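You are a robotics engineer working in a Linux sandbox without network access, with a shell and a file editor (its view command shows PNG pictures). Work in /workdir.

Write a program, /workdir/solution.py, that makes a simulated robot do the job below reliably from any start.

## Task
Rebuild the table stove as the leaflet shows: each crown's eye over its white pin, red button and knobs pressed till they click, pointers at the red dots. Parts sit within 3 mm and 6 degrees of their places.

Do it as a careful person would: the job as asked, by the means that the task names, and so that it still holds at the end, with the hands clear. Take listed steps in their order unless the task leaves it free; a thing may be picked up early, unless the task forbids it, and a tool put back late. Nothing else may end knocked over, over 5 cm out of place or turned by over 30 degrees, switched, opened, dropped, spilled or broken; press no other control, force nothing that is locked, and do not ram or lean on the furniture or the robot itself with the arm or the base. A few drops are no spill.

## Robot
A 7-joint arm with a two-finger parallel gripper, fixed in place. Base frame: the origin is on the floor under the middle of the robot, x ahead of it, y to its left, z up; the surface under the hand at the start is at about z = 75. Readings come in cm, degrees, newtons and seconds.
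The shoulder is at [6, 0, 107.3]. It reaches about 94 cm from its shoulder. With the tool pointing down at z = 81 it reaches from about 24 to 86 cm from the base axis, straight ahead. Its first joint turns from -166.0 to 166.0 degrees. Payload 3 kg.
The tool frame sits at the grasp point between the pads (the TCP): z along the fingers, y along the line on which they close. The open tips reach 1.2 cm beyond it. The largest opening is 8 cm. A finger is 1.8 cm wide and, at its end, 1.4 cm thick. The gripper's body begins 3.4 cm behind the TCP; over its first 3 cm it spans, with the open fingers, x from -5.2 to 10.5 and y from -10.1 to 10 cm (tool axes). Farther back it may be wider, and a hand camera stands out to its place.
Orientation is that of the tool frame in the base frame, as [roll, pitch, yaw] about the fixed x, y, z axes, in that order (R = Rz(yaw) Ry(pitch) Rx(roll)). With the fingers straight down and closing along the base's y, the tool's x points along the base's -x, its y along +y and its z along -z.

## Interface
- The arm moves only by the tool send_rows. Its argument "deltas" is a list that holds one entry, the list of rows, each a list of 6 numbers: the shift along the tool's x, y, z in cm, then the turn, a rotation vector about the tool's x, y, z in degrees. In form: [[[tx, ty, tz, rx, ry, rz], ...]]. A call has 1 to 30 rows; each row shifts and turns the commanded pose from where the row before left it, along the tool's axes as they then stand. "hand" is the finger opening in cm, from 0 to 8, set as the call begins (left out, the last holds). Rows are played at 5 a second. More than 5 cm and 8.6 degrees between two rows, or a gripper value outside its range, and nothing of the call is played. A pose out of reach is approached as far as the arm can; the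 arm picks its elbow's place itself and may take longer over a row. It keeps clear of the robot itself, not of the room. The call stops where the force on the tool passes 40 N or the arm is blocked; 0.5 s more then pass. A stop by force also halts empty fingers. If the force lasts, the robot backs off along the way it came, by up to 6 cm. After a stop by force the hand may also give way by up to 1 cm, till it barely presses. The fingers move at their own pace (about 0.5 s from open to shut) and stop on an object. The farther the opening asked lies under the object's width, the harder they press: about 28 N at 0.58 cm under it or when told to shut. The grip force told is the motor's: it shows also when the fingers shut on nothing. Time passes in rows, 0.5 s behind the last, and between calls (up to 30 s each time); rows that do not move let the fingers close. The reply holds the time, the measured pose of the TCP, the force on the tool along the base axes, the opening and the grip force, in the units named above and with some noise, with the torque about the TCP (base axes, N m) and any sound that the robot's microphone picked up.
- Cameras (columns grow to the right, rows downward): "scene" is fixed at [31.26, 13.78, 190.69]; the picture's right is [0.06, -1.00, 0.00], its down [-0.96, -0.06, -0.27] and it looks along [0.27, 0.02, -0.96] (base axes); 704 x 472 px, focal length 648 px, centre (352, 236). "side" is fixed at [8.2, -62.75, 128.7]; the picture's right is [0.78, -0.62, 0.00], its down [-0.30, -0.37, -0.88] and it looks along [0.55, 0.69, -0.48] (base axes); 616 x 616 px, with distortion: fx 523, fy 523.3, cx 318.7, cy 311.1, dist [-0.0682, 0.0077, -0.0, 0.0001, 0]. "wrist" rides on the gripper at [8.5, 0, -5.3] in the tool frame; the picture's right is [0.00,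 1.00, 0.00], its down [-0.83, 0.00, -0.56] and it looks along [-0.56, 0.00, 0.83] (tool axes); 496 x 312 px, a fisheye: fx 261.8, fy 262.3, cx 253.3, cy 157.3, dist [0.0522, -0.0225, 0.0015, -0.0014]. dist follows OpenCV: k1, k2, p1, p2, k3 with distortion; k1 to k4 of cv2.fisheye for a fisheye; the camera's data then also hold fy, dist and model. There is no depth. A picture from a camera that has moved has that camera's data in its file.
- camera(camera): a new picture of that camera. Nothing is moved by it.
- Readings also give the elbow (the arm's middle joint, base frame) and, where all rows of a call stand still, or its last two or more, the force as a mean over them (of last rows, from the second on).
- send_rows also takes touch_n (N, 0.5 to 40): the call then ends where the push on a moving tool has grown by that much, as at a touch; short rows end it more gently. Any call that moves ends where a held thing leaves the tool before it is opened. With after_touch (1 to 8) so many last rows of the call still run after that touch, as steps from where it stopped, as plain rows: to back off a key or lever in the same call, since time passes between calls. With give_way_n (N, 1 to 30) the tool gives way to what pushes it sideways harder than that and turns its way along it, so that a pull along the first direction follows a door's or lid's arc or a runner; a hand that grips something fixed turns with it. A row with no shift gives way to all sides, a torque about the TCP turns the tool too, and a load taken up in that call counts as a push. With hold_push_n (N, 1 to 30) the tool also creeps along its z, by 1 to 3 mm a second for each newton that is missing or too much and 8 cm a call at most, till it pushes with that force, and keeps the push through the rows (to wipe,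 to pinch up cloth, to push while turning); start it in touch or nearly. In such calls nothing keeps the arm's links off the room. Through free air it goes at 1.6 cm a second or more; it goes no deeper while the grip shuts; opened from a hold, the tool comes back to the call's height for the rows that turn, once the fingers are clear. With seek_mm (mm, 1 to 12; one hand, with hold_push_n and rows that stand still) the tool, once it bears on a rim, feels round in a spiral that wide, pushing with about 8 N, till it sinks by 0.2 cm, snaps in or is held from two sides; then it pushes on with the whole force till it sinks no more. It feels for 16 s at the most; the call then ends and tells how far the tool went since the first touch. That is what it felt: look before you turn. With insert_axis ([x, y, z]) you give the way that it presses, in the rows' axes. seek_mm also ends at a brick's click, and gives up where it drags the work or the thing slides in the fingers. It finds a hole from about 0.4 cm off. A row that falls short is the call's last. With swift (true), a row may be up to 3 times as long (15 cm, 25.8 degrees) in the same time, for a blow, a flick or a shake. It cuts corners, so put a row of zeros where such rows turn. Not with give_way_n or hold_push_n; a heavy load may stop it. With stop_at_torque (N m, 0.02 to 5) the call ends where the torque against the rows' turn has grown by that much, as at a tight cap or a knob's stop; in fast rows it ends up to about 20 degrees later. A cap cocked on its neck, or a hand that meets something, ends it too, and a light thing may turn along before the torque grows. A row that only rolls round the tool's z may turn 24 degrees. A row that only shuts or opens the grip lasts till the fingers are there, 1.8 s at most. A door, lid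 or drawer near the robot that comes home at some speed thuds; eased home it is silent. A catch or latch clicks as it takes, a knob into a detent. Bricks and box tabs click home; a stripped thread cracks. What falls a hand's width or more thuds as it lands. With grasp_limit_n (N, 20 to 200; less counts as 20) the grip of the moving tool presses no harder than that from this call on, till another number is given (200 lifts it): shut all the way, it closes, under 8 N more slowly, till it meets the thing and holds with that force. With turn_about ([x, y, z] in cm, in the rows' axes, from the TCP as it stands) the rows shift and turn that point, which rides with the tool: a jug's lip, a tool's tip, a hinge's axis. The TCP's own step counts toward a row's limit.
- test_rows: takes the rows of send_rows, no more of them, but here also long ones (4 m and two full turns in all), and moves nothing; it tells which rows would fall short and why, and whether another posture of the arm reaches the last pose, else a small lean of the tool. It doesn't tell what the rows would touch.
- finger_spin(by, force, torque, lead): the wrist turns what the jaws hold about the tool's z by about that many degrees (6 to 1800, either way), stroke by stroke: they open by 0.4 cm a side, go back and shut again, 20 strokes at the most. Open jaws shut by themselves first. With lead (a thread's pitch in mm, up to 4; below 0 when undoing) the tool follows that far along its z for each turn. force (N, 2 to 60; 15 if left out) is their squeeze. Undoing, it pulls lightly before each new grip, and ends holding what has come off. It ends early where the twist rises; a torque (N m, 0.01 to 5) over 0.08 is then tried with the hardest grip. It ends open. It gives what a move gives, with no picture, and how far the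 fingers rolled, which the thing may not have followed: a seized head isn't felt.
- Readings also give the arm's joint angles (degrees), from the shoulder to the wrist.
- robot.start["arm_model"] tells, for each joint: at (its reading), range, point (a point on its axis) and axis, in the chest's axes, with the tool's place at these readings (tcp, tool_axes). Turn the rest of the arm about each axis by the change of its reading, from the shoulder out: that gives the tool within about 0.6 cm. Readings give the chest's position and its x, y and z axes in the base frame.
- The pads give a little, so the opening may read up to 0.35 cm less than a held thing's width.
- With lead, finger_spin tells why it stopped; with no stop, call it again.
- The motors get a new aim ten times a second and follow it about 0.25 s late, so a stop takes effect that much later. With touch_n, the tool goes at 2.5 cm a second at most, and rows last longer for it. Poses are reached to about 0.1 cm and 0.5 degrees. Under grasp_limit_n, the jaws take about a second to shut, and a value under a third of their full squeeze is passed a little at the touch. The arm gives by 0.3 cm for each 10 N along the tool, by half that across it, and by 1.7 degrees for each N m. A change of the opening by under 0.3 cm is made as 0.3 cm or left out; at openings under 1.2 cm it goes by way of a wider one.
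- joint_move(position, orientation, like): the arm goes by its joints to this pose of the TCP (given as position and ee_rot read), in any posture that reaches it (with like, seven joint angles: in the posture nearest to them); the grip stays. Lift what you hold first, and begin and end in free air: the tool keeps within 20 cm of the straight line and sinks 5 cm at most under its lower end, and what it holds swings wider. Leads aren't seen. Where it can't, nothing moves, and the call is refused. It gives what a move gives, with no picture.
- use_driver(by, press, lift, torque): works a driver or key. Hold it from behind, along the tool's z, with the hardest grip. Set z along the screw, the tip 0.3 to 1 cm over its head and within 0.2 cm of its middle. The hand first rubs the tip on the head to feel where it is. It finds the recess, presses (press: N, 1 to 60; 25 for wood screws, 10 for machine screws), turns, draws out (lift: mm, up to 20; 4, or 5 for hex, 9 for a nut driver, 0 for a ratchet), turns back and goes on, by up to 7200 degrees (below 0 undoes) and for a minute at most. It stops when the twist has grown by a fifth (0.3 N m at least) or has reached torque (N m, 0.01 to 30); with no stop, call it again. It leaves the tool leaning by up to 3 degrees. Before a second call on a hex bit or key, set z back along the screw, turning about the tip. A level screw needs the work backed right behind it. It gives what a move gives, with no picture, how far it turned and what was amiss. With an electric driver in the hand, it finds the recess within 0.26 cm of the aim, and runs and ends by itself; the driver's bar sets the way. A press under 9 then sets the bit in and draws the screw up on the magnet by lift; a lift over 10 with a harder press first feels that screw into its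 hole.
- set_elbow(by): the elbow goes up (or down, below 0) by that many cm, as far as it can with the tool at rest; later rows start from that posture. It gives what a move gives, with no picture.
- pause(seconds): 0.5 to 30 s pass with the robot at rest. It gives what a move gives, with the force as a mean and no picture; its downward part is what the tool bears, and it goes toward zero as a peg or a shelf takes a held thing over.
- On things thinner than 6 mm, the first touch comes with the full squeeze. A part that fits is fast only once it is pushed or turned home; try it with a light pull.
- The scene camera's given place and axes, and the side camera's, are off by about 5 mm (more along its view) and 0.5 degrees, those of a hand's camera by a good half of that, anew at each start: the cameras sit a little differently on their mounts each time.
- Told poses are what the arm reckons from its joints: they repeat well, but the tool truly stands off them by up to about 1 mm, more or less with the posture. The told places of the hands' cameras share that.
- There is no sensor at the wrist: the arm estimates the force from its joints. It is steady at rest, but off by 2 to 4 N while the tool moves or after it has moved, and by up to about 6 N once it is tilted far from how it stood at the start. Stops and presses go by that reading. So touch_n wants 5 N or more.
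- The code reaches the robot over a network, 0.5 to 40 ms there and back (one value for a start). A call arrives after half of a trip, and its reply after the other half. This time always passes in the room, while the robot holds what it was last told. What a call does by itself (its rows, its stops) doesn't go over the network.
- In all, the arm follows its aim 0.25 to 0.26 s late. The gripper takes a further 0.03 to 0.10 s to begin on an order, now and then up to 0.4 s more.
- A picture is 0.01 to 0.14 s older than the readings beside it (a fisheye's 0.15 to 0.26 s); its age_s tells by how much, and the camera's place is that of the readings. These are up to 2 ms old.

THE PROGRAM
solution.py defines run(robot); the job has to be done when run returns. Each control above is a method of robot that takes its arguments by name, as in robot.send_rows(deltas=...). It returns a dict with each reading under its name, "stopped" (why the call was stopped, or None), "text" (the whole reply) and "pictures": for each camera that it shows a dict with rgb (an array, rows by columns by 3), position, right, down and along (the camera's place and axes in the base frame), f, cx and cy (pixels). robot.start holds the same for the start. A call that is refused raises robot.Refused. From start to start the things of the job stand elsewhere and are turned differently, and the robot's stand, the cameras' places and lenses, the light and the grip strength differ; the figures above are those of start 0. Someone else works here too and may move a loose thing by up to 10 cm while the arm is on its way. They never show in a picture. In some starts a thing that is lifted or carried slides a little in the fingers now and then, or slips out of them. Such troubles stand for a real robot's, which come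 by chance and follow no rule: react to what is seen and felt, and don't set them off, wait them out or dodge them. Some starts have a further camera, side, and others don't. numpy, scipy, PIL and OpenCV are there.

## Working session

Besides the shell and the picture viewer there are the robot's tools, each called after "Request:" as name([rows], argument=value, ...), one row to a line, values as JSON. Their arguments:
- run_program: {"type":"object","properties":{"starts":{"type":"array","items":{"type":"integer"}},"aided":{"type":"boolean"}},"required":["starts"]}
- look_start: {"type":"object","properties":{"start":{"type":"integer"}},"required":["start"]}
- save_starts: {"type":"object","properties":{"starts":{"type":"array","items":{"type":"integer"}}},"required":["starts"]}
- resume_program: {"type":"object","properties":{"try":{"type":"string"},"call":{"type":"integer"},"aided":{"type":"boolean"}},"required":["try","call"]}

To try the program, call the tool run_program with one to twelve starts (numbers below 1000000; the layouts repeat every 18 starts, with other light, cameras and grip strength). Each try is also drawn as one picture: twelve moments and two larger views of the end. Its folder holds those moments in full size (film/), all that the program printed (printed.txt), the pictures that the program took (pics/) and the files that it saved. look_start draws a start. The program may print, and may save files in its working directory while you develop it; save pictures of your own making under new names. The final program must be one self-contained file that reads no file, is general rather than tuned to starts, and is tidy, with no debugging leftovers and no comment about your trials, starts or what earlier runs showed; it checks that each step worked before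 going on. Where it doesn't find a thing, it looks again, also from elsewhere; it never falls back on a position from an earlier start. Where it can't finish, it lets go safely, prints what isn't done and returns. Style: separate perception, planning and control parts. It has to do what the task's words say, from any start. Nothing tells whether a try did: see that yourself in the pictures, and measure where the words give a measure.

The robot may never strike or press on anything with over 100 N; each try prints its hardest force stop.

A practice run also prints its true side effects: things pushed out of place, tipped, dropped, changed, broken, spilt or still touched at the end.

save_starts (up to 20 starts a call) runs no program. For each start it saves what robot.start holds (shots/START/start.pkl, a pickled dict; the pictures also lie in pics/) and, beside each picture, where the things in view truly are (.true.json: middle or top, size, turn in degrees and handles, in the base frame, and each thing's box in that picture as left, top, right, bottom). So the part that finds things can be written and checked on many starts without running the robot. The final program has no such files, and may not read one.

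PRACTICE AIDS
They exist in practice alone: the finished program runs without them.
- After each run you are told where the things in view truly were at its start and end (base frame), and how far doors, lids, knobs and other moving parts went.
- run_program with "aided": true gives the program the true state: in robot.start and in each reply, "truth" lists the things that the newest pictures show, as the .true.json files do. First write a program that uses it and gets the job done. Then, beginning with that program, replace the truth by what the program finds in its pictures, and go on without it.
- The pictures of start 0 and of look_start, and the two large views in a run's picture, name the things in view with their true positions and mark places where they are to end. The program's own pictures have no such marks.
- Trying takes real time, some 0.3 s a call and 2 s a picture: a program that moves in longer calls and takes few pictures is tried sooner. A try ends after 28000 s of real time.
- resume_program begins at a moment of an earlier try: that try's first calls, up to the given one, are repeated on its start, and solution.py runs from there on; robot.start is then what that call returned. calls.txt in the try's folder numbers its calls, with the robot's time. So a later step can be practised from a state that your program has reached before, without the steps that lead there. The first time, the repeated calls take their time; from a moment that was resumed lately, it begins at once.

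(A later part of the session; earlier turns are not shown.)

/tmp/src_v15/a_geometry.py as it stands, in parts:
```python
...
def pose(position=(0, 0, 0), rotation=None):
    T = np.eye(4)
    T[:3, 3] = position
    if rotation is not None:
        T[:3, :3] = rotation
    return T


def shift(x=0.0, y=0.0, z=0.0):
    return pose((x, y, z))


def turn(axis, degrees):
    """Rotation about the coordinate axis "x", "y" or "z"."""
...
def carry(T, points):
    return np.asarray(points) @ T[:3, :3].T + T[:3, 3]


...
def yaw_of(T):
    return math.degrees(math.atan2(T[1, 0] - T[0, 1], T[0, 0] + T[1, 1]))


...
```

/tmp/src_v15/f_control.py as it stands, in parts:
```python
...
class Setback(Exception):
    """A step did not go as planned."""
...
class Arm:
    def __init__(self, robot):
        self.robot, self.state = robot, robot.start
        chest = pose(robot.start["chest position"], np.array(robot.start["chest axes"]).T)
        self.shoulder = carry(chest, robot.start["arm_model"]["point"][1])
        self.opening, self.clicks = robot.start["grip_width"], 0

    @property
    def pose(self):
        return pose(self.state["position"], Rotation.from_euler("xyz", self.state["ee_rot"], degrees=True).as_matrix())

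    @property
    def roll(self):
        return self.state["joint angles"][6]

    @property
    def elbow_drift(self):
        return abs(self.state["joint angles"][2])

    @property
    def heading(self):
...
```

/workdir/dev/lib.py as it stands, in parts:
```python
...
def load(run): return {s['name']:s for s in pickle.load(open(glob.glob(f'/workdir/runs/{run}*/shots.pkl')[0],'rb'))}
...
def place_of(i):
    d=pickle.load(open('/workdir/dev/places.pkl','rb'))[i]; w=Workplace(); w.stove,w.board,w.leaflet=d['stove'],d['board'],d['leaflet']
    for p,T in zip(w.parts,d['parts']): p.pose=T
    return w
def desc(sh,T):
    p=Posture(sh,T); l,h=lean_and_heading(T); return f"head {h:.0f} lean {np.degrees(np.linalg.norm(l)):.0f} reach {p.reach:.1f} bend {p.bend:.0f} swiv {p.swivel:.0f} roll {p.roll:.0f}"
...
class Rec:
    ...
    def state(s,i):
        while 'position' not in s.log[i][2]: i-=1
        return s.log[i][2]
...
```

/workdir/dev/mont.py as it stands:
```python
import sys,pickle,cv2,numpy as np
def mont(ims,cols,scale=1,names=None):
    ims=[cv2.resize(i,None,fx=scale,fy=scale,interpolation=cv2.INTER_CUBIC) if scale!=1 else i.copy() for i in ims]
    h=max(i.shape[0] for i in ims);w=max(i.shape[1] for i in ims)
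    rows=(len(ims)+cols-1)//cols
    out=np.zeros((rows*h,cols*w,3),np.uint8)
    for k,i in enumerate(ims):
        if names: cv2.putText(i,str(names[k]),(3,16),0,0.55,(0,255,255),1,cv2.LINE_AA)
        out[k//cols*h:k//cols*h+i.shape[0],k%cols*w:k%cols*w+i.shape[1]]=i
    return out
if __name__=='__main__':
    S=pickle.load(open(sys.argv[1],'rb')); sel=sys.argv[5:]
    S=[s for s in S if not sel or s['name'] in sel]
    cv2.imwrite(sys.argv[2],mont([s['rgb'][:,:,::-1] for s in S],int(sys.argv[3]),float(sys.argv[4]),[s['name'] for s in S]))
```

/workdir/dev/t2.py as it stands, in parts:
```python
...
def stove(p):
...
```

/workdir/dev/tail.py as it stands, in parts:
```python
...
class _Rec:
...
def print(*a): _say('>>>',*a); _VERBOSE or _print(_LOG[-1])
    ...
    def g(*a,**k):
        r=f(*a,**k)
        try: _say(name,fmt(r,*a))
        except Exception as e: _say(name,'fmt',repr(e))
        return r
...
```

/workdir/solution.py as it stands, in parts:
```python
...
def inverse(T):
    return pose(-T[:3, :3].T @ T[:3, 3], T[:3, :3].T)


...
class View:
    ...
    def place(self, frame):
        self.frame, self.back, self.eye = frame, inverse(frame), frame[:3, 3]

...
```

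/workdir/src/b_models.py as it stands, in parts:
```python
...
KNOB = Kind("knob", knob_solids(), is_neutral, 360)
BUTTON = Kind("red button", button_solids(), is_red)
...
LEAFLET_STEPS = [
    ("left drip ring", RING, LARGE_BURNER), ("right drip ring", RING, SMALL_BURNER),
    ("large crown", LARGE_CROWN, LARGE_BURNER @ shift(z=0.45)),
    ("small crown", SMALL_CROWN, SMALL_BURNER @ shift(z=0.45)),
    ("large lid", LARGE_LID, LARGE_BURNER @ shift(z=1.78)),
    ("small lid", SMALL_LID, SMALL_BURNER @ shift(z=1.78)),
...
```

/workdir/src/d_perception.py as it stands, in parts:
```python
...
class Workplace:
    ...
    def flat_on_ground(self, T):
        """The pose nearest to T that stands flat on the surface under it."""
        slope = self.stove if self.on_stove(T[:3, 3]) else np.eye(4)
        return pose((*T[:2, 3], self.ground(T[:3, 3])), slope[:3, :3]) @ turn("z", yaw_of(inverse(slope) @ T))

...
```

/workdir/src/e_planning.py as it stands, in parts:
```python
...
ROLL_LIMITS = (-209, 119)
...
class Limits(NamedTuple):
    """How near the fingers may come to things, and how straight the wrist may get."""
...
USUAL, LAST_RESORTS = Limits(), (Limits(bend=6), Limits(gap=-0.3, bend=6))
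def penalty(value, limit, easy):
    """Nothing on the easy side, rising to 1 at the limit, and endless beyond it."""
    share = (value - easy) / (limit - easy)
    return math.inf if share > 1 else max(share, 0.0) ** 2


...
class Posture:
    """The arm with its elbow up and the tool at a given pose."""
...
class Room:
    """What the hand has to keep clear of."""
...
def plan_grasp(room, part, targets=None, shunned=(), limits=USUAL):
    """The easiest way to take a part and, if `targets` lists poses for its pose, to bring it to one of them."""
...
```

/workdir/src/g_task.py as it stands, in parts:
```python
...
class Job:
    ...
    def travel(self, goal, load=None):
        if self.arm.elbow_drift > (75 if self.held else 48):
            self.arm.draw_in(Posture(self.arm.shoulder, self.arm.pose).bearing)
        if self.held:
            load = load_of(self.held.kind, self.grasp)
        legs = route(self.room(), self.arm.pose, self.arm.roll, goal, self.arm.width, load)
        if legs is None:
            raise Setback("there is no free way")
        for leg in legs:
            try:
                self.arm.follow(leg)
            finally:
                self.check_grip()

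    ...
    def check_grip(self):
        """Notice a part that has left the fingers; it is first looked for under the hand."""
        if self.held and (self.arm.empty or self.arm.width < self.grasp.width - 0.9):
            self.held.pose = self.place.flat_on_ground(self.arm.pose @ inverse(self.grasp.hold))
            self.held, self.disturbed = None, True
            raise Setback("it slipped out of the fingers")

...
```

Request:
run_program(starts=[1,2,5,9,13,15,17])

```text
start 1: the program ran to its end; ended at 221 s after 109 calls; force stops 0; side effects: none; picture: runs/076_start1/film.png
truly, at the start (base frame, cm): cream table stove middle [62.7, 21.0, 80.0], turned -90.0 degrees; steel drip ring middle [56.5, 56.0, 76.9], turned -90.0 degrees; large brass crown middle [77.4, 44.4, 77.2], turned -115.0 degrees; large black burner lid middle [68.2, 44.6, 76.9], turned -90.0 degrees; round pan support middle [73.5, 56.2, 78.5], turned -100.0 degrees; steel drip ring middle [54.5, -20.1, 76.9], turned 172.0 degrees; small brass crown middle [77.4, -2.4, 77.2], turned -65.0 degrees; small black burner lid middle [68.2, -2.6, 76.9], turned -90.0 degrees; round pan support middle [78.3, -17.0, 78.0], turned 7.0 degrees; black stove knob middle [60.5, 44.6, 77.4], turned -60.0 degrees; black stove knob middle [58.4, -10.0, 77.4], turned 100.0 degrees; red spark button middle [55.4, -5.6, 77.1], turned -168.0 degrees; grey stove board middle [65.7, 21.0, 75.6], turned -90.0 degrees
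truly, at the end (base frame, cm): cream table stove middle [62.7, 21.0, 80.0], turned -90.0 degrees; steel drip ring middle [56.5, 56.0, 76.9], turned -90.0 degrees; large brass crown middle [77.4, 44.4, 77.2], turned -115.0 degrees; large black burner lid middle [68.2, 44.6, 76.9], turned -90.0 degrees; round pan support middle [73.5, 56.2, 78.5], turned -100.0 degrees; steel drip ring middle [54.5, -20.1, 76.9], turned 172.0 degrees; small brass crown middle [36.1, 27.4, 76.0], turned -15.0 degrees; small black burner lid middle [68.2, -2.6, 76.9], turned -90.0 degrees; round pan support middle [78.3, -17.0, 78.0], turned 7.0 degrees; black stove knob middle [39.2, 44.7, 76.2], turned 59.0 degrees; black stove knob middle [58.4, -10.0, 77.4], turned 101.0 degrees; red spark button middle [55.4, -5.6, 77.1], turned -168.0 degrees
  close left knob head -151 lean 1 reach 62.2 bend 44 roll -169 [3.5, 62.9, 47.5, 84.1, -52.0, 57.0, -143.9] off [0.07 0.19] w 1.2
no way down left knob
  close small crown head 175 lean 4 reach 64.0 bend 51 roll -178 [-29.0, 59.6, 36.1, 79.6, -37.2, 57.0, -159.5] off [0.09 0.43] w 4.11
PUT small crown (45.15 8.98 75.00 yaw 135.3 lean 0.0) drop 3.0 head 15 lean 4 reach 30.6 bend 7 roll -3
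AT small crown (45.60 7.85 75.03 yaw 159.7 lean 0.2) [ 13.  -16.2  -5.7]
  close small crown head 25 lean 11 reach 45.4 bend 13 roll -21 [-0.3, 19.8, 12.2, 158.5, 10.7, -8.4, -25.1] off [0.09 0.55] w 3.99
MOVED small crown (36.06 26.94 75.00 yaw -14.8 lean 0.0) [-18.6, 18.3, 55.6, 146.4, -22.7, 37.4, -153.1]

start 2: the program ran to its end; ended at 124 s after 62 calls; force stops 0; side effects: none; picture: runs/076_start2/film.png
truly, at the start (base frame, cm): cream table stove middle [67.7, 16.0, 80.0], turned -90.0 degrees; steel drip ring middle [61.5, 51.0, 76.9], turned -90.0 degrees; large brass crown middle [82.4, 39.4, 77.2], turned -115.0 degrees; large black burner lid middle [73.2, 39.6, 76.9], turned -90.0 degrees; round pan support middle [78.5, 51.2, 78.5], turned -100.0 degrees; steel drip ring middle [52.6, -18.4, 76.7], turned 143.0 degrees; small brass crown middle [81.7, -9.8, 77.2], turned 61.0 degrees; small black burner lid middle [73.2, -7.6, 76.9], turned -90.0 degrees; round pan support middle [83.8, -24.5, 78.0], turned 14.0 degrees; black stove knob middle [65.5, 39.6, 77.4], turned -60.0 degrees; black stove knob middle [65.5, -7.6, 77.4], turned -120.0 degrees; red spark button middle [63.9, -12.5, 77.1], turned 161.0 degrees
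truly, at the end (base frame, cm): cream table stove middle [67.7, 16.0, 80.0], turned -90.0 degrees; steel drip ring middle [61.5, 51.0, 76.9], turned -90.0 degrees; large brass crown middle [82.4, 39.4, 77.2], turned -115.0 degrees; large black burner lid middle [73.2, 39.6, 76.9], turned -90.0 degrees; round pan support middle [78.5, 51.2, 78.5], turned -100.0 degrees; steel drip ring middle [52.6, -18.4, 76.7], turned 143.0 degrees; small brass crown middle [81.7, -9.8, 77.2], turned 61.0 degrees; small black burner lid middle [73.2, -7.6, 76.9], turned -90.0 degrees; round pan support middle [83.8, -24.5, 78.0], turned 14.0 degrees; black stove knob middle [44.3, 39.9, 76.2], turned 0.0 degrees; black stove knob middle [65.5, -7.6, 77.4], turned -120.0 degrees; red spark button middle [65.7, -21.6, 77.1], turned 160.0 degrees
setup it is no longer where it was
  close left knob head 30 lean 0 reach 63.0 bend 45 roll 4 [13.2, 54.5, 26.0, 83.7, -28.5, 48.3, 19.0] off [0.06 0.36] w 1.23
no way down left knob

start 5: the program ran to its end; ended at 177 s after 93 calls; force stops 0; side effects: none; picture: runs/076_start5/film.png
truly, at the start (base frame, cm): cream table stove middle [62.7, 21.0, 80.0], turned -90.0 degrees; steel drip ring middle [56.5, 56.0, 76.9], turned -90.0 degrees; large brass crown middle [77.4, 44.4, 77.2], turned -115.0 degrees; large black burner lid middle [68.2, 44.6, 76.9], turned -90.0 degrees; round pan support middle [73.5, 56.2, 78.5], turned -100.0 degrees; steel drip ring middle [55.1, -23.9, 76.6], turned 118.0 degrees; small brass crown middle [77.4, -2.4, 77.2], turned -65.0 degrees; small black burner lid middle [68.2, -2.6, 76.9], turned -90.0 degrees; round pan support middle [75.5, -17.8, 78.5], turned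 -60.0 degrees; black stove knob middle [60.5, 44.6, 77.4], turned -60.0 degrees; black stove knob middle [56.3, -8.7, 77.4], turned 156.0 degrees; red spark button middle [45.3, -8.3, 75.9], turned -177.0 degrees
truly, at the end (base frame, cm): cream table stove middle [62.7, 21.0, 80.0], turned -90.0 degrees; steel drip ring middle [56.5, 56.0, 76.9], turned -90.0 degrees; large brass crown middle [77.4, 44.4, 77.2], turned -115.0 degrees; large black burner lid middle [63.1, 37.9, 82.4], turned -108.0 degrees; round pan support middle [73.5, 56.2, 78.5], turned -100.0 degrees; steel drip ring middle [55.1, -23.9, 76.6], turned 118.0 degrees; small brass crown middle [77.4, -2.4, 77.2], turned -65.0 degrees; small black burner lid middle [36.2, 26.6, 75.7], turned 46.0 degrees; round pan support middle [75.5, -17.8, 78.5], turned -60.0 degrees; black stove knob middle [60.5, 44.6, 77.4], turned -60.0 degrees; black stove knob middle [56.3, -8.7, 77.4], turned 156.0 degrees; red spark button middle [45.3, -8.3, 75.9], turned -177.0 degrees
  close large lid head 102 lean 5 reach 69.0 bend 58 roll -63 [19.2, 69.0, 31.2, 58.1, -38.0, 64.0, -50.8] off [0.02 0.32] w 5.48
PUT large lid (45.14 8.81 75.00 yaw 135.0 lean 0.0) drop 1.2 head 5 lean 4 reach 33.8 bend 16 roll 6
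setup it slipped out of the fingers
  close small lid head 83 lean 3 reach 54.1 bend 32 roll -91 [-30.2, 42.9, 27.6, 108.6, -27.1, 35.3, -69.4] off [0.06 0.44] w 4.07
PUT small lid (46.27 15.94 75.00 yaw -45.0 lean 0.0) drop 0.6 head -5 lean 4 reach 34.8 bend 7 roll 39
AT small lid (46.39 15.93 75.02 yaw -119.6 lean 0.1) [  5.1 -15.3  -6. ]
  close small lid head -179 lean 12 reach 47.4 bend 14 roll -148 [-6.8, 25.0, 17.4, 143.3, -85.4, 8.7, -87.7] off [0.07 0.3 ] w 4.07
MOVED small lid (36.29 26.74 75.00 yaw 44.7 lean 0.0) [9.1, 12.3, 30.6, 146.8, -12.6, 35.2, 6.2]

start 9: the program ran to its end; ended at 196 s after 98 calls; force stops 0; side effects: none; picture: runs/076_start9/film.png
truly, at the start (base frame, cm): cream table stove middle [62.7, 21.0, 80.0], turned -90.0 degrees; steel drip ring middle [56.5, 56.0, 76.9], turned -90.0 degrees; large brass crown middle [77.4, 44.4, 77.2], turned -115.0 degrees; large black burner lid middle [68.2, 44.6, 76.9], turned -90.0 degrees; round pan support middle [73.5, 56.2, 78.5], turned -100.0 degrees; steel drip ring middle [49.7, -15.5, 76.9], turned 30.0 degrees; small brass crown middle [77.4, -2.3, 77.2], turned -65.0 degrees; small black burner lid middle [68.2, -2.6, 76.9], turned -90.0 degrees; round pan support middle [70.9, -15.9, 78.5], turned 102.0 degrees; black stove knob middle [60.5, 44.6, 77.4], turned -60.0 degrees; black stove knob middle [60.5, -2.6, 77.4], turned -120.0 degrees; red spark button middle [55.1, -4.6, 77.1], turned 43.0 degrees; grey stove board middle [65.7, 21.0, 75.6], turned -90.0 degrees
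truly, at the end (base frame, cm): cream table stove middle [62.7, 21.0, 80.0], turned -90.0 degrees; steel drip ring middle [56.5, 56.0, 76.9], turned -90.0 degrees; large brass crown middle [77.4, 44.4, 77.2], turned -115.0 degrees; large black burner lid middle [68.2, 44.6, 76.9], turned -90.0 degrees; round pan support middle [73.5, 56.2, 78.5], turned -100.0 degrees; steel drip ring middle [49.7, -15.5, 76.9], turned 30.0 degrees; small brass crown middle [35.5, 38.7, 76.0], turned 108.0 degrees; small black burner lid middle [39.4, 24.1, 75.7], turned -157.0 degrees; round pan support middle [70.9, -15.9, 78.5], turned 102.0 degrees; black stove knob middle [60.5, 44.6, 77.4], turned -60.0 degrees; black stove knob middle [60.5, -2.6, 77.4], turned -120.0 degrees; red spark button middle [55.1, -4.6, 77.1], turned 43.0 degrees
  close small crown head 170 lean 1 reach 62.5 bend 43 roll -172 [-27.1, 55.9, 31.3, 84.9, -34.9, 48.4, -153.7] off [0.03 0.14] w 4.11
no way down small crown
  close small lid head 90 lean 3 reach 54.4 bend 33 roll -98 [-23.0, 41.0, 20.2, 108.5, -17.6, 34.3, -82.9] off [0.13 0.39] w 4.11
PUT small lid (46.06 4.60 75.00 yaw 135.0 lean 0.0) drop 1.2 head 175 lean 4 reach 34.0 bend 16 roll -171
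AT small lid (45.87 4.99 75.00 yaw -31.5 lean 0.0) [ 16.  -15.9  -6. ]
  close small lid head 179 lean 12 reach 44.9 bend 11 roll -163 [27.1, 24.2, -29.1, 154.2, -53.9, -13.3, -123.3] off [0.07 0.49] w 4.08
MOVED small lid (39.36 24.11 75.00 yaw 29.9 lean 0.0) [18.4, 11.6, 16.3, 145.6, -4.0, 35.1, 8.3]

start 13: the program ran to its end; ended at 237 s after 121 calls; force stops 0; side effects: none; picture: runs/076_start13/film.png
truly, at the start (base frame, cm): cream table stove middle [62.7, 21.0, 80.0], turned -90.0 degrees; steel drip ring middle [56.5, 56.0, 76.9], turned -90.0 degrees; large brass crown middle [77.4, 44.4, 77.2], turned -115.0 degrees; large black burner lid middle [68.2, 44.6, 76.9], turned -90.0 degrees; round pan support middle [73.5, 56.2, 78.5], turned -100.0 degrees; steel drip ring middle [49.3, -15.8, 76.9], turned 135.0 degrees; small brass crown middle [77.4, -2.4, 77.2], turned -65.0 degrees; small black burner lid middle [68.2, -2.6, 76.9], turned -90.0 degrees; round pan support middle [73.5, -14.2, 78.5], turned -80.0 degrees; black stove knob middle [60.5, 44.6, 77.4], turned -60.0 degrees; black stove knob middle [60.9, -10.5, 77.4], turned 104.0 degrees; red spark button middle [46.4, -4.1, 75.9], turned 68.0 degrees; grey stove board middle [65.7, 21.0, 75.6], turned -90.0 degrees
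truly, at the end (base frame, cm): cream table stove middle [62.7, 21.0, 80.0], turned -90.0 degrees; steel drip ring middle [56.5, 56.0, 76.9], turned -90.0 degrees; large brass crown middle [77.4, 44.4, 77.2], turned -115.0 degrees; large black burner lid middle [68.2, 44.6, 76.9], turned -90.0 degrees; round pan support middle [73.5, 56.2, 78.5], turned -100.0 degrees; steel drip ring middle [49.3, -15.8, 76.9], turned 135.0 degrees; small brass crown middle [41.8, 17.6, 76.0], turned 134.0 degrees; small black burner lid middle [36.2, 26.9, 75.7], turned 25.0 degrees; round pan support middle [73.5, -14.2, 78.5], turned -80.0 degrees; black stove knob middle [60.5, 44.6, 77.4], turned -60.0 degrees; black stove knob middle [60.9, -10.5, 77.4], turned 104.0 degrees; red spark button middle [46.4, -4.1, 75.9], turned 68.0 degrees
  close small lid head 80 lean 4 reach 54.0 bend 32 roll -89 [-16.0, 39.2, 13.1, 110.0, -9.1, 31.6, -78.2] off [0.1 0.1] w 4.08
PUT small lid (45.13 18.52 75.00 yaw -135.1 lean 0.0) drop 0.6 head -5 lean 4 reach 34.8 bend 7 roll 44
AT small lid (45.18 18.56 74.95 yaw -30.8 lean 0.0) [  2.4 -16.6  -6. ]
  close small lid head 9 lean 12 reach 47.9 bend 14 roll 23 [34.1, 23.8, -16.1, 149.7, -46.8, -6.1, 57.9] off [0.04 0.24] w 4.08
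MOVED small lid (36.24 26.95 75.00 yaw -150.0 lean 0.0) [-21.9, 22.3, 57.9, 145.4, -29.4, 38.4, -148.3]
  close small crown head 171 lean 4 reach 61.2 bend 37 roll -173 [9.1, 49.4, -12.9, 90.3, 15.5, 37.8, -181.7] off [0.07 0.52] w 4.08
PUT small crown (45.15 18.44 75.00 yaw -45.1 lean 0.0) drop 0.6 head -170 lean 4 reach 34.4 bend 6 roll -157
AT small crown (45.26 18.42 74.99 yaw -45.4 lean 0.2) [  2.6 -16.5  -5.7]
  close small crown head -170 lean 12 reach 47.8 bend 14 roll -159 [35.8, 22.1, -12.6, 153.4, -17.2, -6.8, -148.1] off [0.15 0.57] w 4.12
MOVED small crown (42.11 17.96 75.00 yaw 134.6 lean 0.0) [47.9, 10.5, -21.1, 146.9, 12.3, 35.6, 6.3]

start 15: the program ran to its end; ended at 229 s after 121 calls; force stops 0; side effects: none; picture: runs/076_start15/film.png
truly, at the start (base frame, cm): cream table stove middle [62.7, 21.0, 80.0], turned -90.0 degrees; steel drip ring middle [56.5, 56.0, 76.9], turned -90.0 degrees; large brass crown middle [77.4, 44.4, 77.2], turned -115.0 degrees; large black burner lid middle [68.2, 44.6, 76.9], turned -90.0 degrees; round pan support middle [73.5, 56.2, 78.5], turned -100.0 degrees; steel drip ring middle [48.5, -18.9, 76.6], turned -17.0 degrees; small brass crown middle [77.4, -2.4, 77.2], turned -65.0 degrees; small black burner lid middle [68.2, -2.6, 76.9], turned -90.0 degrees; round pan support middle [77.8, -22.6, 78.0], turned -68.0 degrees; black stove knob middle [60.5, 44.6, 77.4], turned -60.0 degrees; black stove knob middle [61.5, -9.2, 77.4], turned 6.0 degrees; red spark button middle [53.5, -4.9, 77.1], turned -132.0 degrees; grey stove board middle [65.7, 21.0, 75.6], turned -90.0 degrees
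truly, at the end (base frame, cm): cream table stove middle [62.7, 21.0, 80.0], turned -90.0 degrees; steel drip ring middle [56.5, 56.0, 76.9], turned -90.0 degrees; large brass crown middle [77.4, 44.4, 77.2], turned -115.0 degrees; large black burner lid middle [42.3, 17.9, 75.7], turned -1.0 degrees; round pan support middle [73.5, 56.2, 78.5], turned -100.0 degrees; steel drip ring middle [48.5, -18.9, 76.6], turned -17.0 degrees; small brass crown middle [77.4, -2.4, 77.2], turned -65.0 degrees; small black burner lid middle [36.4, 27.0, 75.7], turned 0.0 degrees; round pan support middle [77.8, -22.6, 78.0], turned -68.0 degrees; black stove knob middle [60.5, 44.6, 77.4], turned -60.0 degrees; black stove knob middle [61.5, -9.2, 77.4], turned 6.0 degrees; red spark button middle [53.5, -4.9, 77.1], turned -132.0 degrees
  close small lid head 104 lean 4 reach 54.5 bend 34 roll -112 [-24.5, 41.5, 21.8, 108.2, -19.0, 35.0, -96.1] off [0.06 0.33] w 4.09
PUT small lid (45.35 21.50 75.00 yaw -44.9 lean 0.0) drop 0.6 head -5 lean 4 reach 36.3 bend 9 roll 46
AT small lid (45.47 21.42 74.97 yaw -159.2 lean 0.0) [ -0.4 -16.4  -5.9]
  close small lid head 161 lean 20 reach 42.1 bend 14 roll -65 [7.1, 24.5, 16.8, 140.9, -91.3, 19.8, -50.6] off [0.03 0.23] w 4.09
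MOVED small lid (36.32 26.98 75.00 yaw -0.1 lean 0.0) [11.1, 14.2, 25.7, 143.6, 9.0, 39.9, 29.3]
  close large lid head 102 lean 5 reach 69.1 bend 58 roll -63 [22.7, 67.5, 24.3, 58.0, -30.4, 62.0, -53.7] off [0.11 0.08] w 5.52
PUT large lid (45.29 9.56 75.00 yaw 45.1 lean 0.0) drop 1.2 head 5 lean 4 reach 34.1 bend 16 roll 7
AT large lid (45.46 9.47 74.95 yaw -86.7 lean 0.1) [ 11.5 -16.4  -6. ]
  close large lid head 173 lean 12 reach 45.1 bend 12 roll -145 [10.2, 22.4, -8.0, 146.1, -89.5, -1.0, -80.5] off [0.07 0.19] w 5.52
MOVED large lid (42.25 17.90 75.00 yaw -0.3 lean 0.0) [9.0, 10.9, 15.3, 147.4, 3.9, 33.2, 21.2]

start 17: the program ran to its end; ended at 239 s after 126 calls; force stops 0; side effects: none; picture: runs/076_start17/film.png
truly, at the start (base frame, cm): cream table stove middle [62.7, 21.0, 80.0], turned -90.0 degrees; steel drip ring middle [56.5, 56.0, 76.9], turned -90.0 degrees; large brass crown middle [77.4, 44.4, 77.2], turned -115.0 degrees; large black burner lid middle [68.2, 44.6, 76.9], turned -90.0 degrees; round pan support middle [73.5, 56.2, 78.5], turned -100.0 degrees; steel drip ring middle [53.2, -23.4, 76.7], turned 41.0 degrees; small brass crown middle [77.4, -2.4, 77.2], turned -65.0 degrees; small black burner lid middle [68.2, -2.6, 76.9], turned -90.0 degrees; round pan support middle [75.0, -21.6, 78.0], turned 35.0 degrees; black stove knob middle [60.5, 44.6, 77.4], turned -60.0 degrees; black stove knob middle [60.5, -2.6, 77.4], turned -120.0 degrees; red spark button middle [45.9, -11.8, 75.9], turned -49.0 degrees; grey stove board middle [65.7, 21.0, 75.6], turned -90.0 degrees
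truly, at the end (base frame, cm): cream table stove middle [62.7, 21.0, 80.0], turned -90.0 degrees; steel drip ring middle [56.5, 56.0, 76.9], turned -90.0 degrees; large brass crown middle [77.4, 44.4, 77.2], turned -115.0 degrees; large black burner lid middle [68.2, 44.6, 76.9], turned -90.0 degrees; round pan support middle [73.5, 56.2, 78.5], turned -100.0 degrees; steel drip ring middle [53.2, -23.4, 76.7], turned 41.0 degrees; small brass crown middle [77.4, -2.4, 77.2], turned -65.0 degrees; small black burner lid middle [36.3, 26.7, 75.7], turned 171.0 degrees; round pan support middle [75.0, -21.6, 78.0], turned 35.0 degrees; black stove knob middle [39.2, 44.5, 76.2], turned 90.0 degrees; black stove knob middle [60.5, -2.6, 77.4], turned -120.0 degrees; red spark button middle [45.9, -11.8, 75.9], turned -49.0 degrees
  close small lid head 110 lean 3 reach 54.6 bend 34 roll -117 [-12.8, 39.4, 10.0, 108.3, -6.1, 34.3, -109.8] off [0.12 0.32] w 4.09
PUT small lid (45.34 11.68 75.00 yaw -134.8 lean 0.0) drop 2.0 head 175 lean 4 reach 34.4 bend 18 roll -163
AT small lid (44.77 11.41 74.98 yaw -75.6 lean 0.1) [  9.5 -17.1  -6. ]
  close small lid head 14 lean 11 reach 45.6 bend 12 roll 4 [27.4, 23.4, -21.5, 152.7, -57.8, -11.3, 52.1] off [0.13 0.15] w 4.06
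MOVED small lid (36.14 26.69 75.00 yaw -149.9 lean 0.0) [-35.0, 35.0, 69.0, 143.9, -46.4, 46.5, -136.9]
  close left knob head 30 lean 0 reach 62.0 bend 43 roll 10 [62.0, 53.4, -27.7, 86.6, 29.8, 47.4, -6.8] off [0.03 0.16] w 1.21
PUT left knob (45.52 6.08 75.00 yaw -44.8 lean 0.0) drop 1.2 head 45 lean 0 reach 32.1 bend 11 roll -36
AT left knob (45.57 6.00 75.04 yaw -44.6 lean 0.1) [ 14.9 -16.4  -6.3]
  close left knob head 46 lean 18 reach 40.4 bend 10 roll -100 [6.9, 19.4, 8.9, 146.6, 103.1, 6.3, -132.9] off [0.07 0.18] w 1.24
MOVED left knob (39.11 44.53 75.00 yaw 90.1 lean 0.0) [23.2, 31.4, 27.4, 116.3, -0.8, 47.3, -131.0]
```

```bash
cd /workdir; export OMP_NUM_THREADS=1 OPENBLAS_NUM_THREADS=1; cat > dev/t131.py <<'E'
exec(open('dev/lib.py').read())
sh=np.array([6,0,107.3])
SW=[60]
_init=Posture.__init__
def init(self,shoulder,tool,limits=USUAL):
    _init(self,shoulder,tool,limits)
    self.cost=(penalty(self.reach, 70.7, 68.0) + penalty(self.reach, 28, 36)
                     + penalty(self.bend, limits.bend, 30) + penalty(self.swivel, SW[0], 25)
                     + penalty(self.roll, ROLL_LIMITS[0] + 10, ROLL_LIMITS[0] + 35)
                     + penalty(self.roll, ROLL_LIMITS[1] - 10, ROLL_LIMITS[1] - 35))
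Posture.__init__=init
def mk(L,k,xy,yaw,lean):
    w=place_of(L); p=w.parts[k]
    for q in w.parts[:k]: q.seated=True; q.pose=w.stove@q.seat
    for q in w.parts[k+1:]: q.pose=None
    T=w.stove@shift(*xy,0); g=w.flat_on_ground(shift(T[0,3],T[1,3],76.2)@turn('z',yaw_of(w.stove)+yaw))
    R=turn('y',lean)@pose(-p.kind.middle); p.pose=g@shift(z=-carry(R,p.kind.cloud)[:,2].min())@R
    return w,p
def one(i):
    rng=np.random.default_rng(i); L=int(rng.integers(18)); k=int(rng.choice([2,3,4,5,8,8,10,10]))
    kind=LEAFLET_STEPS[k][1]; r=kind.radius; g=rng.uniform(0.05,3.0); side=rng.choice(['L','R','F'])
    lean=0 if rng.random()<0.45 else {KNOB:110,BUTTON:rng.choice([90,90,180])}.get(kind,rng.choice([15,180]))
    if lean==0 and side=='F': side='R'
    xy={'L':(-18-r-g,rng.uniform(-12,10)),'R':(18+r+g,rng.uniform(-12,10)),'F':(rng.uniform(-18,18),-12-r-g)}[side]
    w,p=mk(L,k,xy,rng.uniform(0,360),lean); room=Room(w,sh,p); res='NONE'; t=time.time()
    for n,(lim,sw) in enumerate(((USUAL,60),(LAST_RESORTS[0],60),(LAST_RESORTS[1],60),(Limits(-0.3,0),120))):
        SW[0]=sw
        pl=plan_grasp(room,p,limits=lim)
        if pl is not None: res=f"stage{n} "+desc(sh,pl.source@pl.grasp.take); break
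    return f"{i} L{L} {p.name} lean {lean} {side} {np.round(xy,1)} gap {g:.1f} z {p.pose[2,3]:.1f} d {np.linalg.norm((p.middle-sh)[:2]):.0f} {res} {time.time()-t:.0f}s"
for i in range(70): print(one(i),flush=True)
E
timeout 200 python3 dev/t131.py > /tmp/t131.txt; wc -l /tmp/t131.txt; grep -c stage0 /tmp/t131.txt; grep -v stage0 /tmp/t131.txt
```

```text
60 /tmp/t131.txt
43
12 L11 large lid lean 0 L [-23.6  -4.3] gap 2.8 z 76.2 d 83 NONE 4s
13 L16 red button lean 0 L [-21.5 -10.3] gap 2.6 z 75.0 d 29 stage1 head 176 lean 6 reach 36.2 bend 7 swiv 15 roll -138 4s
15 L16 left knob lean 0 L [-22.3   0.6] gap 2.5 z 75.0 d 36 stage1 head 20 lean 12 reach 40.3 bend 8 swiv 20 roll 39 2s
22 L13 large lid lean 15 F [ 12.1 -15.4] gap 0.6 z 75.3 d 41 stage1 head 157 lean 14 reach 45.4 bend 11 swiv 17 roll -165 5s
23 L0 left knob lean 0 L [-21.7   2.4] gap 1.9 z 76.2 d 76 NONE 12s
27 L0 left knob lean 0 R [20.8  5.4] gap 1.0 z 75.0 d 36 stage1 head -23 lean 12 reach 37.6 bend 11 swiv 34 roll 93 3s
29 L16 large crown lean 0 L [-22.3  -9.2] gap 1.5 z 75.0 d 29 stage1 head -3 lean 8 reach 35.2 bend 6 swiv 26 roll 56 2s
35 L1 large lid lean 15 F [ 14.7 -16.2] gap 1.4 z 75.3 d 40 stage1 head 22 lean 11 reach 45.2 bend 12 swiv 6 roll -21 1s
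37 L2 left knob lean 110 L [-21.8  -2.1] gap 2.0 z 78.2 d 70 NONE 7s
38 L4 small lid lean 15 R [20.9  6.4] gap 0.8 z 76.4 d 83 NONE 15s
43 L9 left knob lean 110 R [20.   4.5] gap 0.2 z 78.2 d 60 stage2 head 56 lean 24 reach 52.4 bend 36 swiv 31 roll -95 5s
45 L16 left knob lean 110 R [21.4  5.5] gap 1.6 z 78.2 d 74 NONE 8s
48 L2 small lid lean 180 F [  1.  -15.9] gap 1.8 z 76.5 d 47 stage1 head -2 lean 18 reach 49.7 bend 12 swiv 21 roll 46 11s
49 L0 large lid lean 180 L [-22.6 -11.7] gap 1.8 z 77.7 d 82 NONE 13s
50 L14 red button lean 90 F [  2.  -15.4] gap 2.5 z 75.9 d 48 stage2 head -44 lean 10 reach 42.9 bend 27 swiv 12 roll 89 49s
56 L6 left knob lean 110 F [ -5.1 -13.9] gap 0.1 z 78.2 d 67 NONE 9s
59 L14 left knob lean 0 R [22.3 -8.5] gap 2.5 z 75.0 d 27 stage1 head 11 lean 6 reach 34.6 bend 7 swiv 7 roll 18 1s
```

```bash
cd /workdir; export OMP_NUM_THREADS=1 OPENBLAS_NUM_THREADS=1; python3 - <<'E'
def sub(f,a,b):
    s=open(f).read(); assert s.count(a)==1,(f,a,s.count(a)); open(f,'w').write(s.replace(a,b))
f='src/f_control.py'; g='src/g_task.py'
sub(f,'''    @property
    def heading(self):''','''    @property
    def wrist_flipped(self):
        return abs(self.state["joint angles"][4]) > 130

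    @property
    def heading(self):''')
sub(g,'if self.arm.elbow_drift > (75 if self.held else 48):','if self.arm.wrist_flipped or self.arm.elbow_drift > (75 if self.held else 48):')
sub(g,'''            self.held.pose = self.place.flat_on_ground(self.arm.pose @ inverse(self.grasp.hold))
            self.held, self.disturbed = None, True
            raise Setback("it slipped out of the fingers")''','''            part, self.held, self.disturbed = self.held, None, True
            part.pose = self.place.flat_on_ground(self.arm.pose @ inverse(self.grasp.hold))
            raise Setback(f"the {part.name} slipped out of the fingers")''')
E
./build.sh; diff /tmp/solution_v15.py solution.py; awk 'length>120' solution.py | wc -l; python3 -m pyflakes solution.py 2>&1 | head; rm -rf /tmp/src_v16; cp -r src /tmp/src_v16; cp solution.py /tmp/solution_v16.py
python3 - <<'E'
import glob,pickle
m=0
for f in sorted(glob.glob('/workdir/runs/0[67]*/rec.pkl'))[-25:]:
    log=pickle.load(open(f,'rb')); q=[abs(o['joint angles'][4]) for _,_,o in log if 'joint angles' in o]
    print(f.split('/')[3],round(max(q)),end='; ')
E
```

```text
import 0.8
1260a1261,1269
> class Limits(NamedTuple):
>     """How near the fingers may come to things, and how straight the wrist may get."""
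>     gap: float = 0.1
>     bend: float = 14
> 
> 
> USUAL, LAST_RESORTS = Limits(), (Limits(bend=6), Limits(gap=-0.3, bend=6))
> 
> 
1277c1286
<     def __init__(self, shoulder, tool):
---
>     def __init__(self, shoulder, tool, limits=USUAL):
1296c1305
<                      + penalty(self.bend, 14, 30) + penalty(self.swivel, 60, 25)
---
>                      + penalty(self.bend, limits.bend, 30) + penalty(self.swivel, 60, 25)
1511c1520
< def easiest(room, poses, grip, opening, bound=math.inf, least=0.1):
---
> def easiest(room, poses, grip, opening, bound, limits):
1513c1522
<     options = sorted(((Posture(room.shoulder, T @ grip).cost, T) for T in poses), key=lambda option: option[0])
---
>     options = ((Posture(room.shoulder, T @ grip, limits).cost, T) for T in poses)
1515c1524
<     for cost, T in options:
---
>     for cost, T in sorted(options, key=lambda option: option[0]):
1518c1527
<         cost += room.cost(T @ grip, opening, least)
---
>         cost += room.cost(T @ grip, opening, limits.gap)
1521c1530
<             cost += room.cost(above, opening) + Posture(room.shoulder, above).cost
---
>             cost += room.cost(above, opening) + Posture(room.shoulder, above, limits).cost
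1529,1530c1538,1539
<     least = -0.45 if kind is RING else 0.05
<     return easiest(room, targets, grasp.hold, release_opening(grasp), bound, least)
---
>     limits = Limits(gap=-0.45 if kind is RING else 0.05)
>     return easiest(room, targets, grasp.hold, release_opening(grasp), bound, limits)
1538c1547
< def plan_grasp(room, part, targets=None, shunned=(), least=0.1):
---
> def plan_grasp(room, part, targets=None, shunned=(), limits=USUAL):
1553c1562
<         cost, source = easiest(room, poses, grasp.take, grasp.opening, bound - grasp.cost, least)
---
>         cost, source = easiest(room, poses, grasp.take, grasp.opening, bound - grasp.cost, limits)
1798a1808,1811
>     def wrist_flipped(self):
>         return abs(self.state["joint angles"][4]) > 130
> 
>     @property
1955c1968
<         if self.arm.elbow_drift > (75 if self.held else 48):
---
>         if self.arm.wrist_flipped or self.arm.elbow_drift > (75 if self.held else 48):
2146c2159
<     def take(self, part, targets=None, least=0.1, barred=()):
---
>     def take(self, part, targets=None, limits=USUAL, barred=()):
2149c2162
<             plan = plan_grasp(self.room(part), part, targets, [*self.shunned, *barred], least)
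---
>             plan = plan_grasp(self.room(part), part, targets, [*self.shunned, *barred], limits)
2185,2187c2198,2200
<             self.held.pose = self.place.flat_on_ground(self.arm.pose @ inverse(self.grasp.hold))
<             self.held, self.disturbed = None, True
<             raise Setback("it slipped out of the fingers")
---
>             part, self.held, self.disturbed = self.held, None, True
>             part.pose = self.place.flat_on_ground(self.arm.pose @ inverse(self.grasp.hold))
>             raise Setback(f"the {part.name} slipped out of the fingers")
2496c2509
<     def move_aside(self, part, least=0.1):
---
>     def move_aside(self, part, limits=USUAL):
2498c2511
<         if not self.take(part, least=least):
---
>         if not self.take(part, limits=limits):
2511,2512c2524,2525
<         self.shunned = []
<         if not self.move_aside(part, least=-0.3):
---
>         if not any(self.move_aside(part, limits) for limits in LAST_RESORTS):
>             self.shunned = []
0
python3.13: No module named pyflakes
069_start210 64; 069_start211 58; 069_start212 52; 070_start201 37; 071_start216 66; 071_start217 66; 071_start218 59; 071_start219 45; 071_start220 63; 071_start221 51; 071_start222 44; 071_start223 69; 071_start224 49; 071_start225 50; 071_start226 39; 071_start227 71; 073_start216 75; 074_start217 59; 076_start1 53; 076_start13 47; 076_start15 91; 076_start17 103; 076_start2 44; 076_start5 85; 076_start9 55; 
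```

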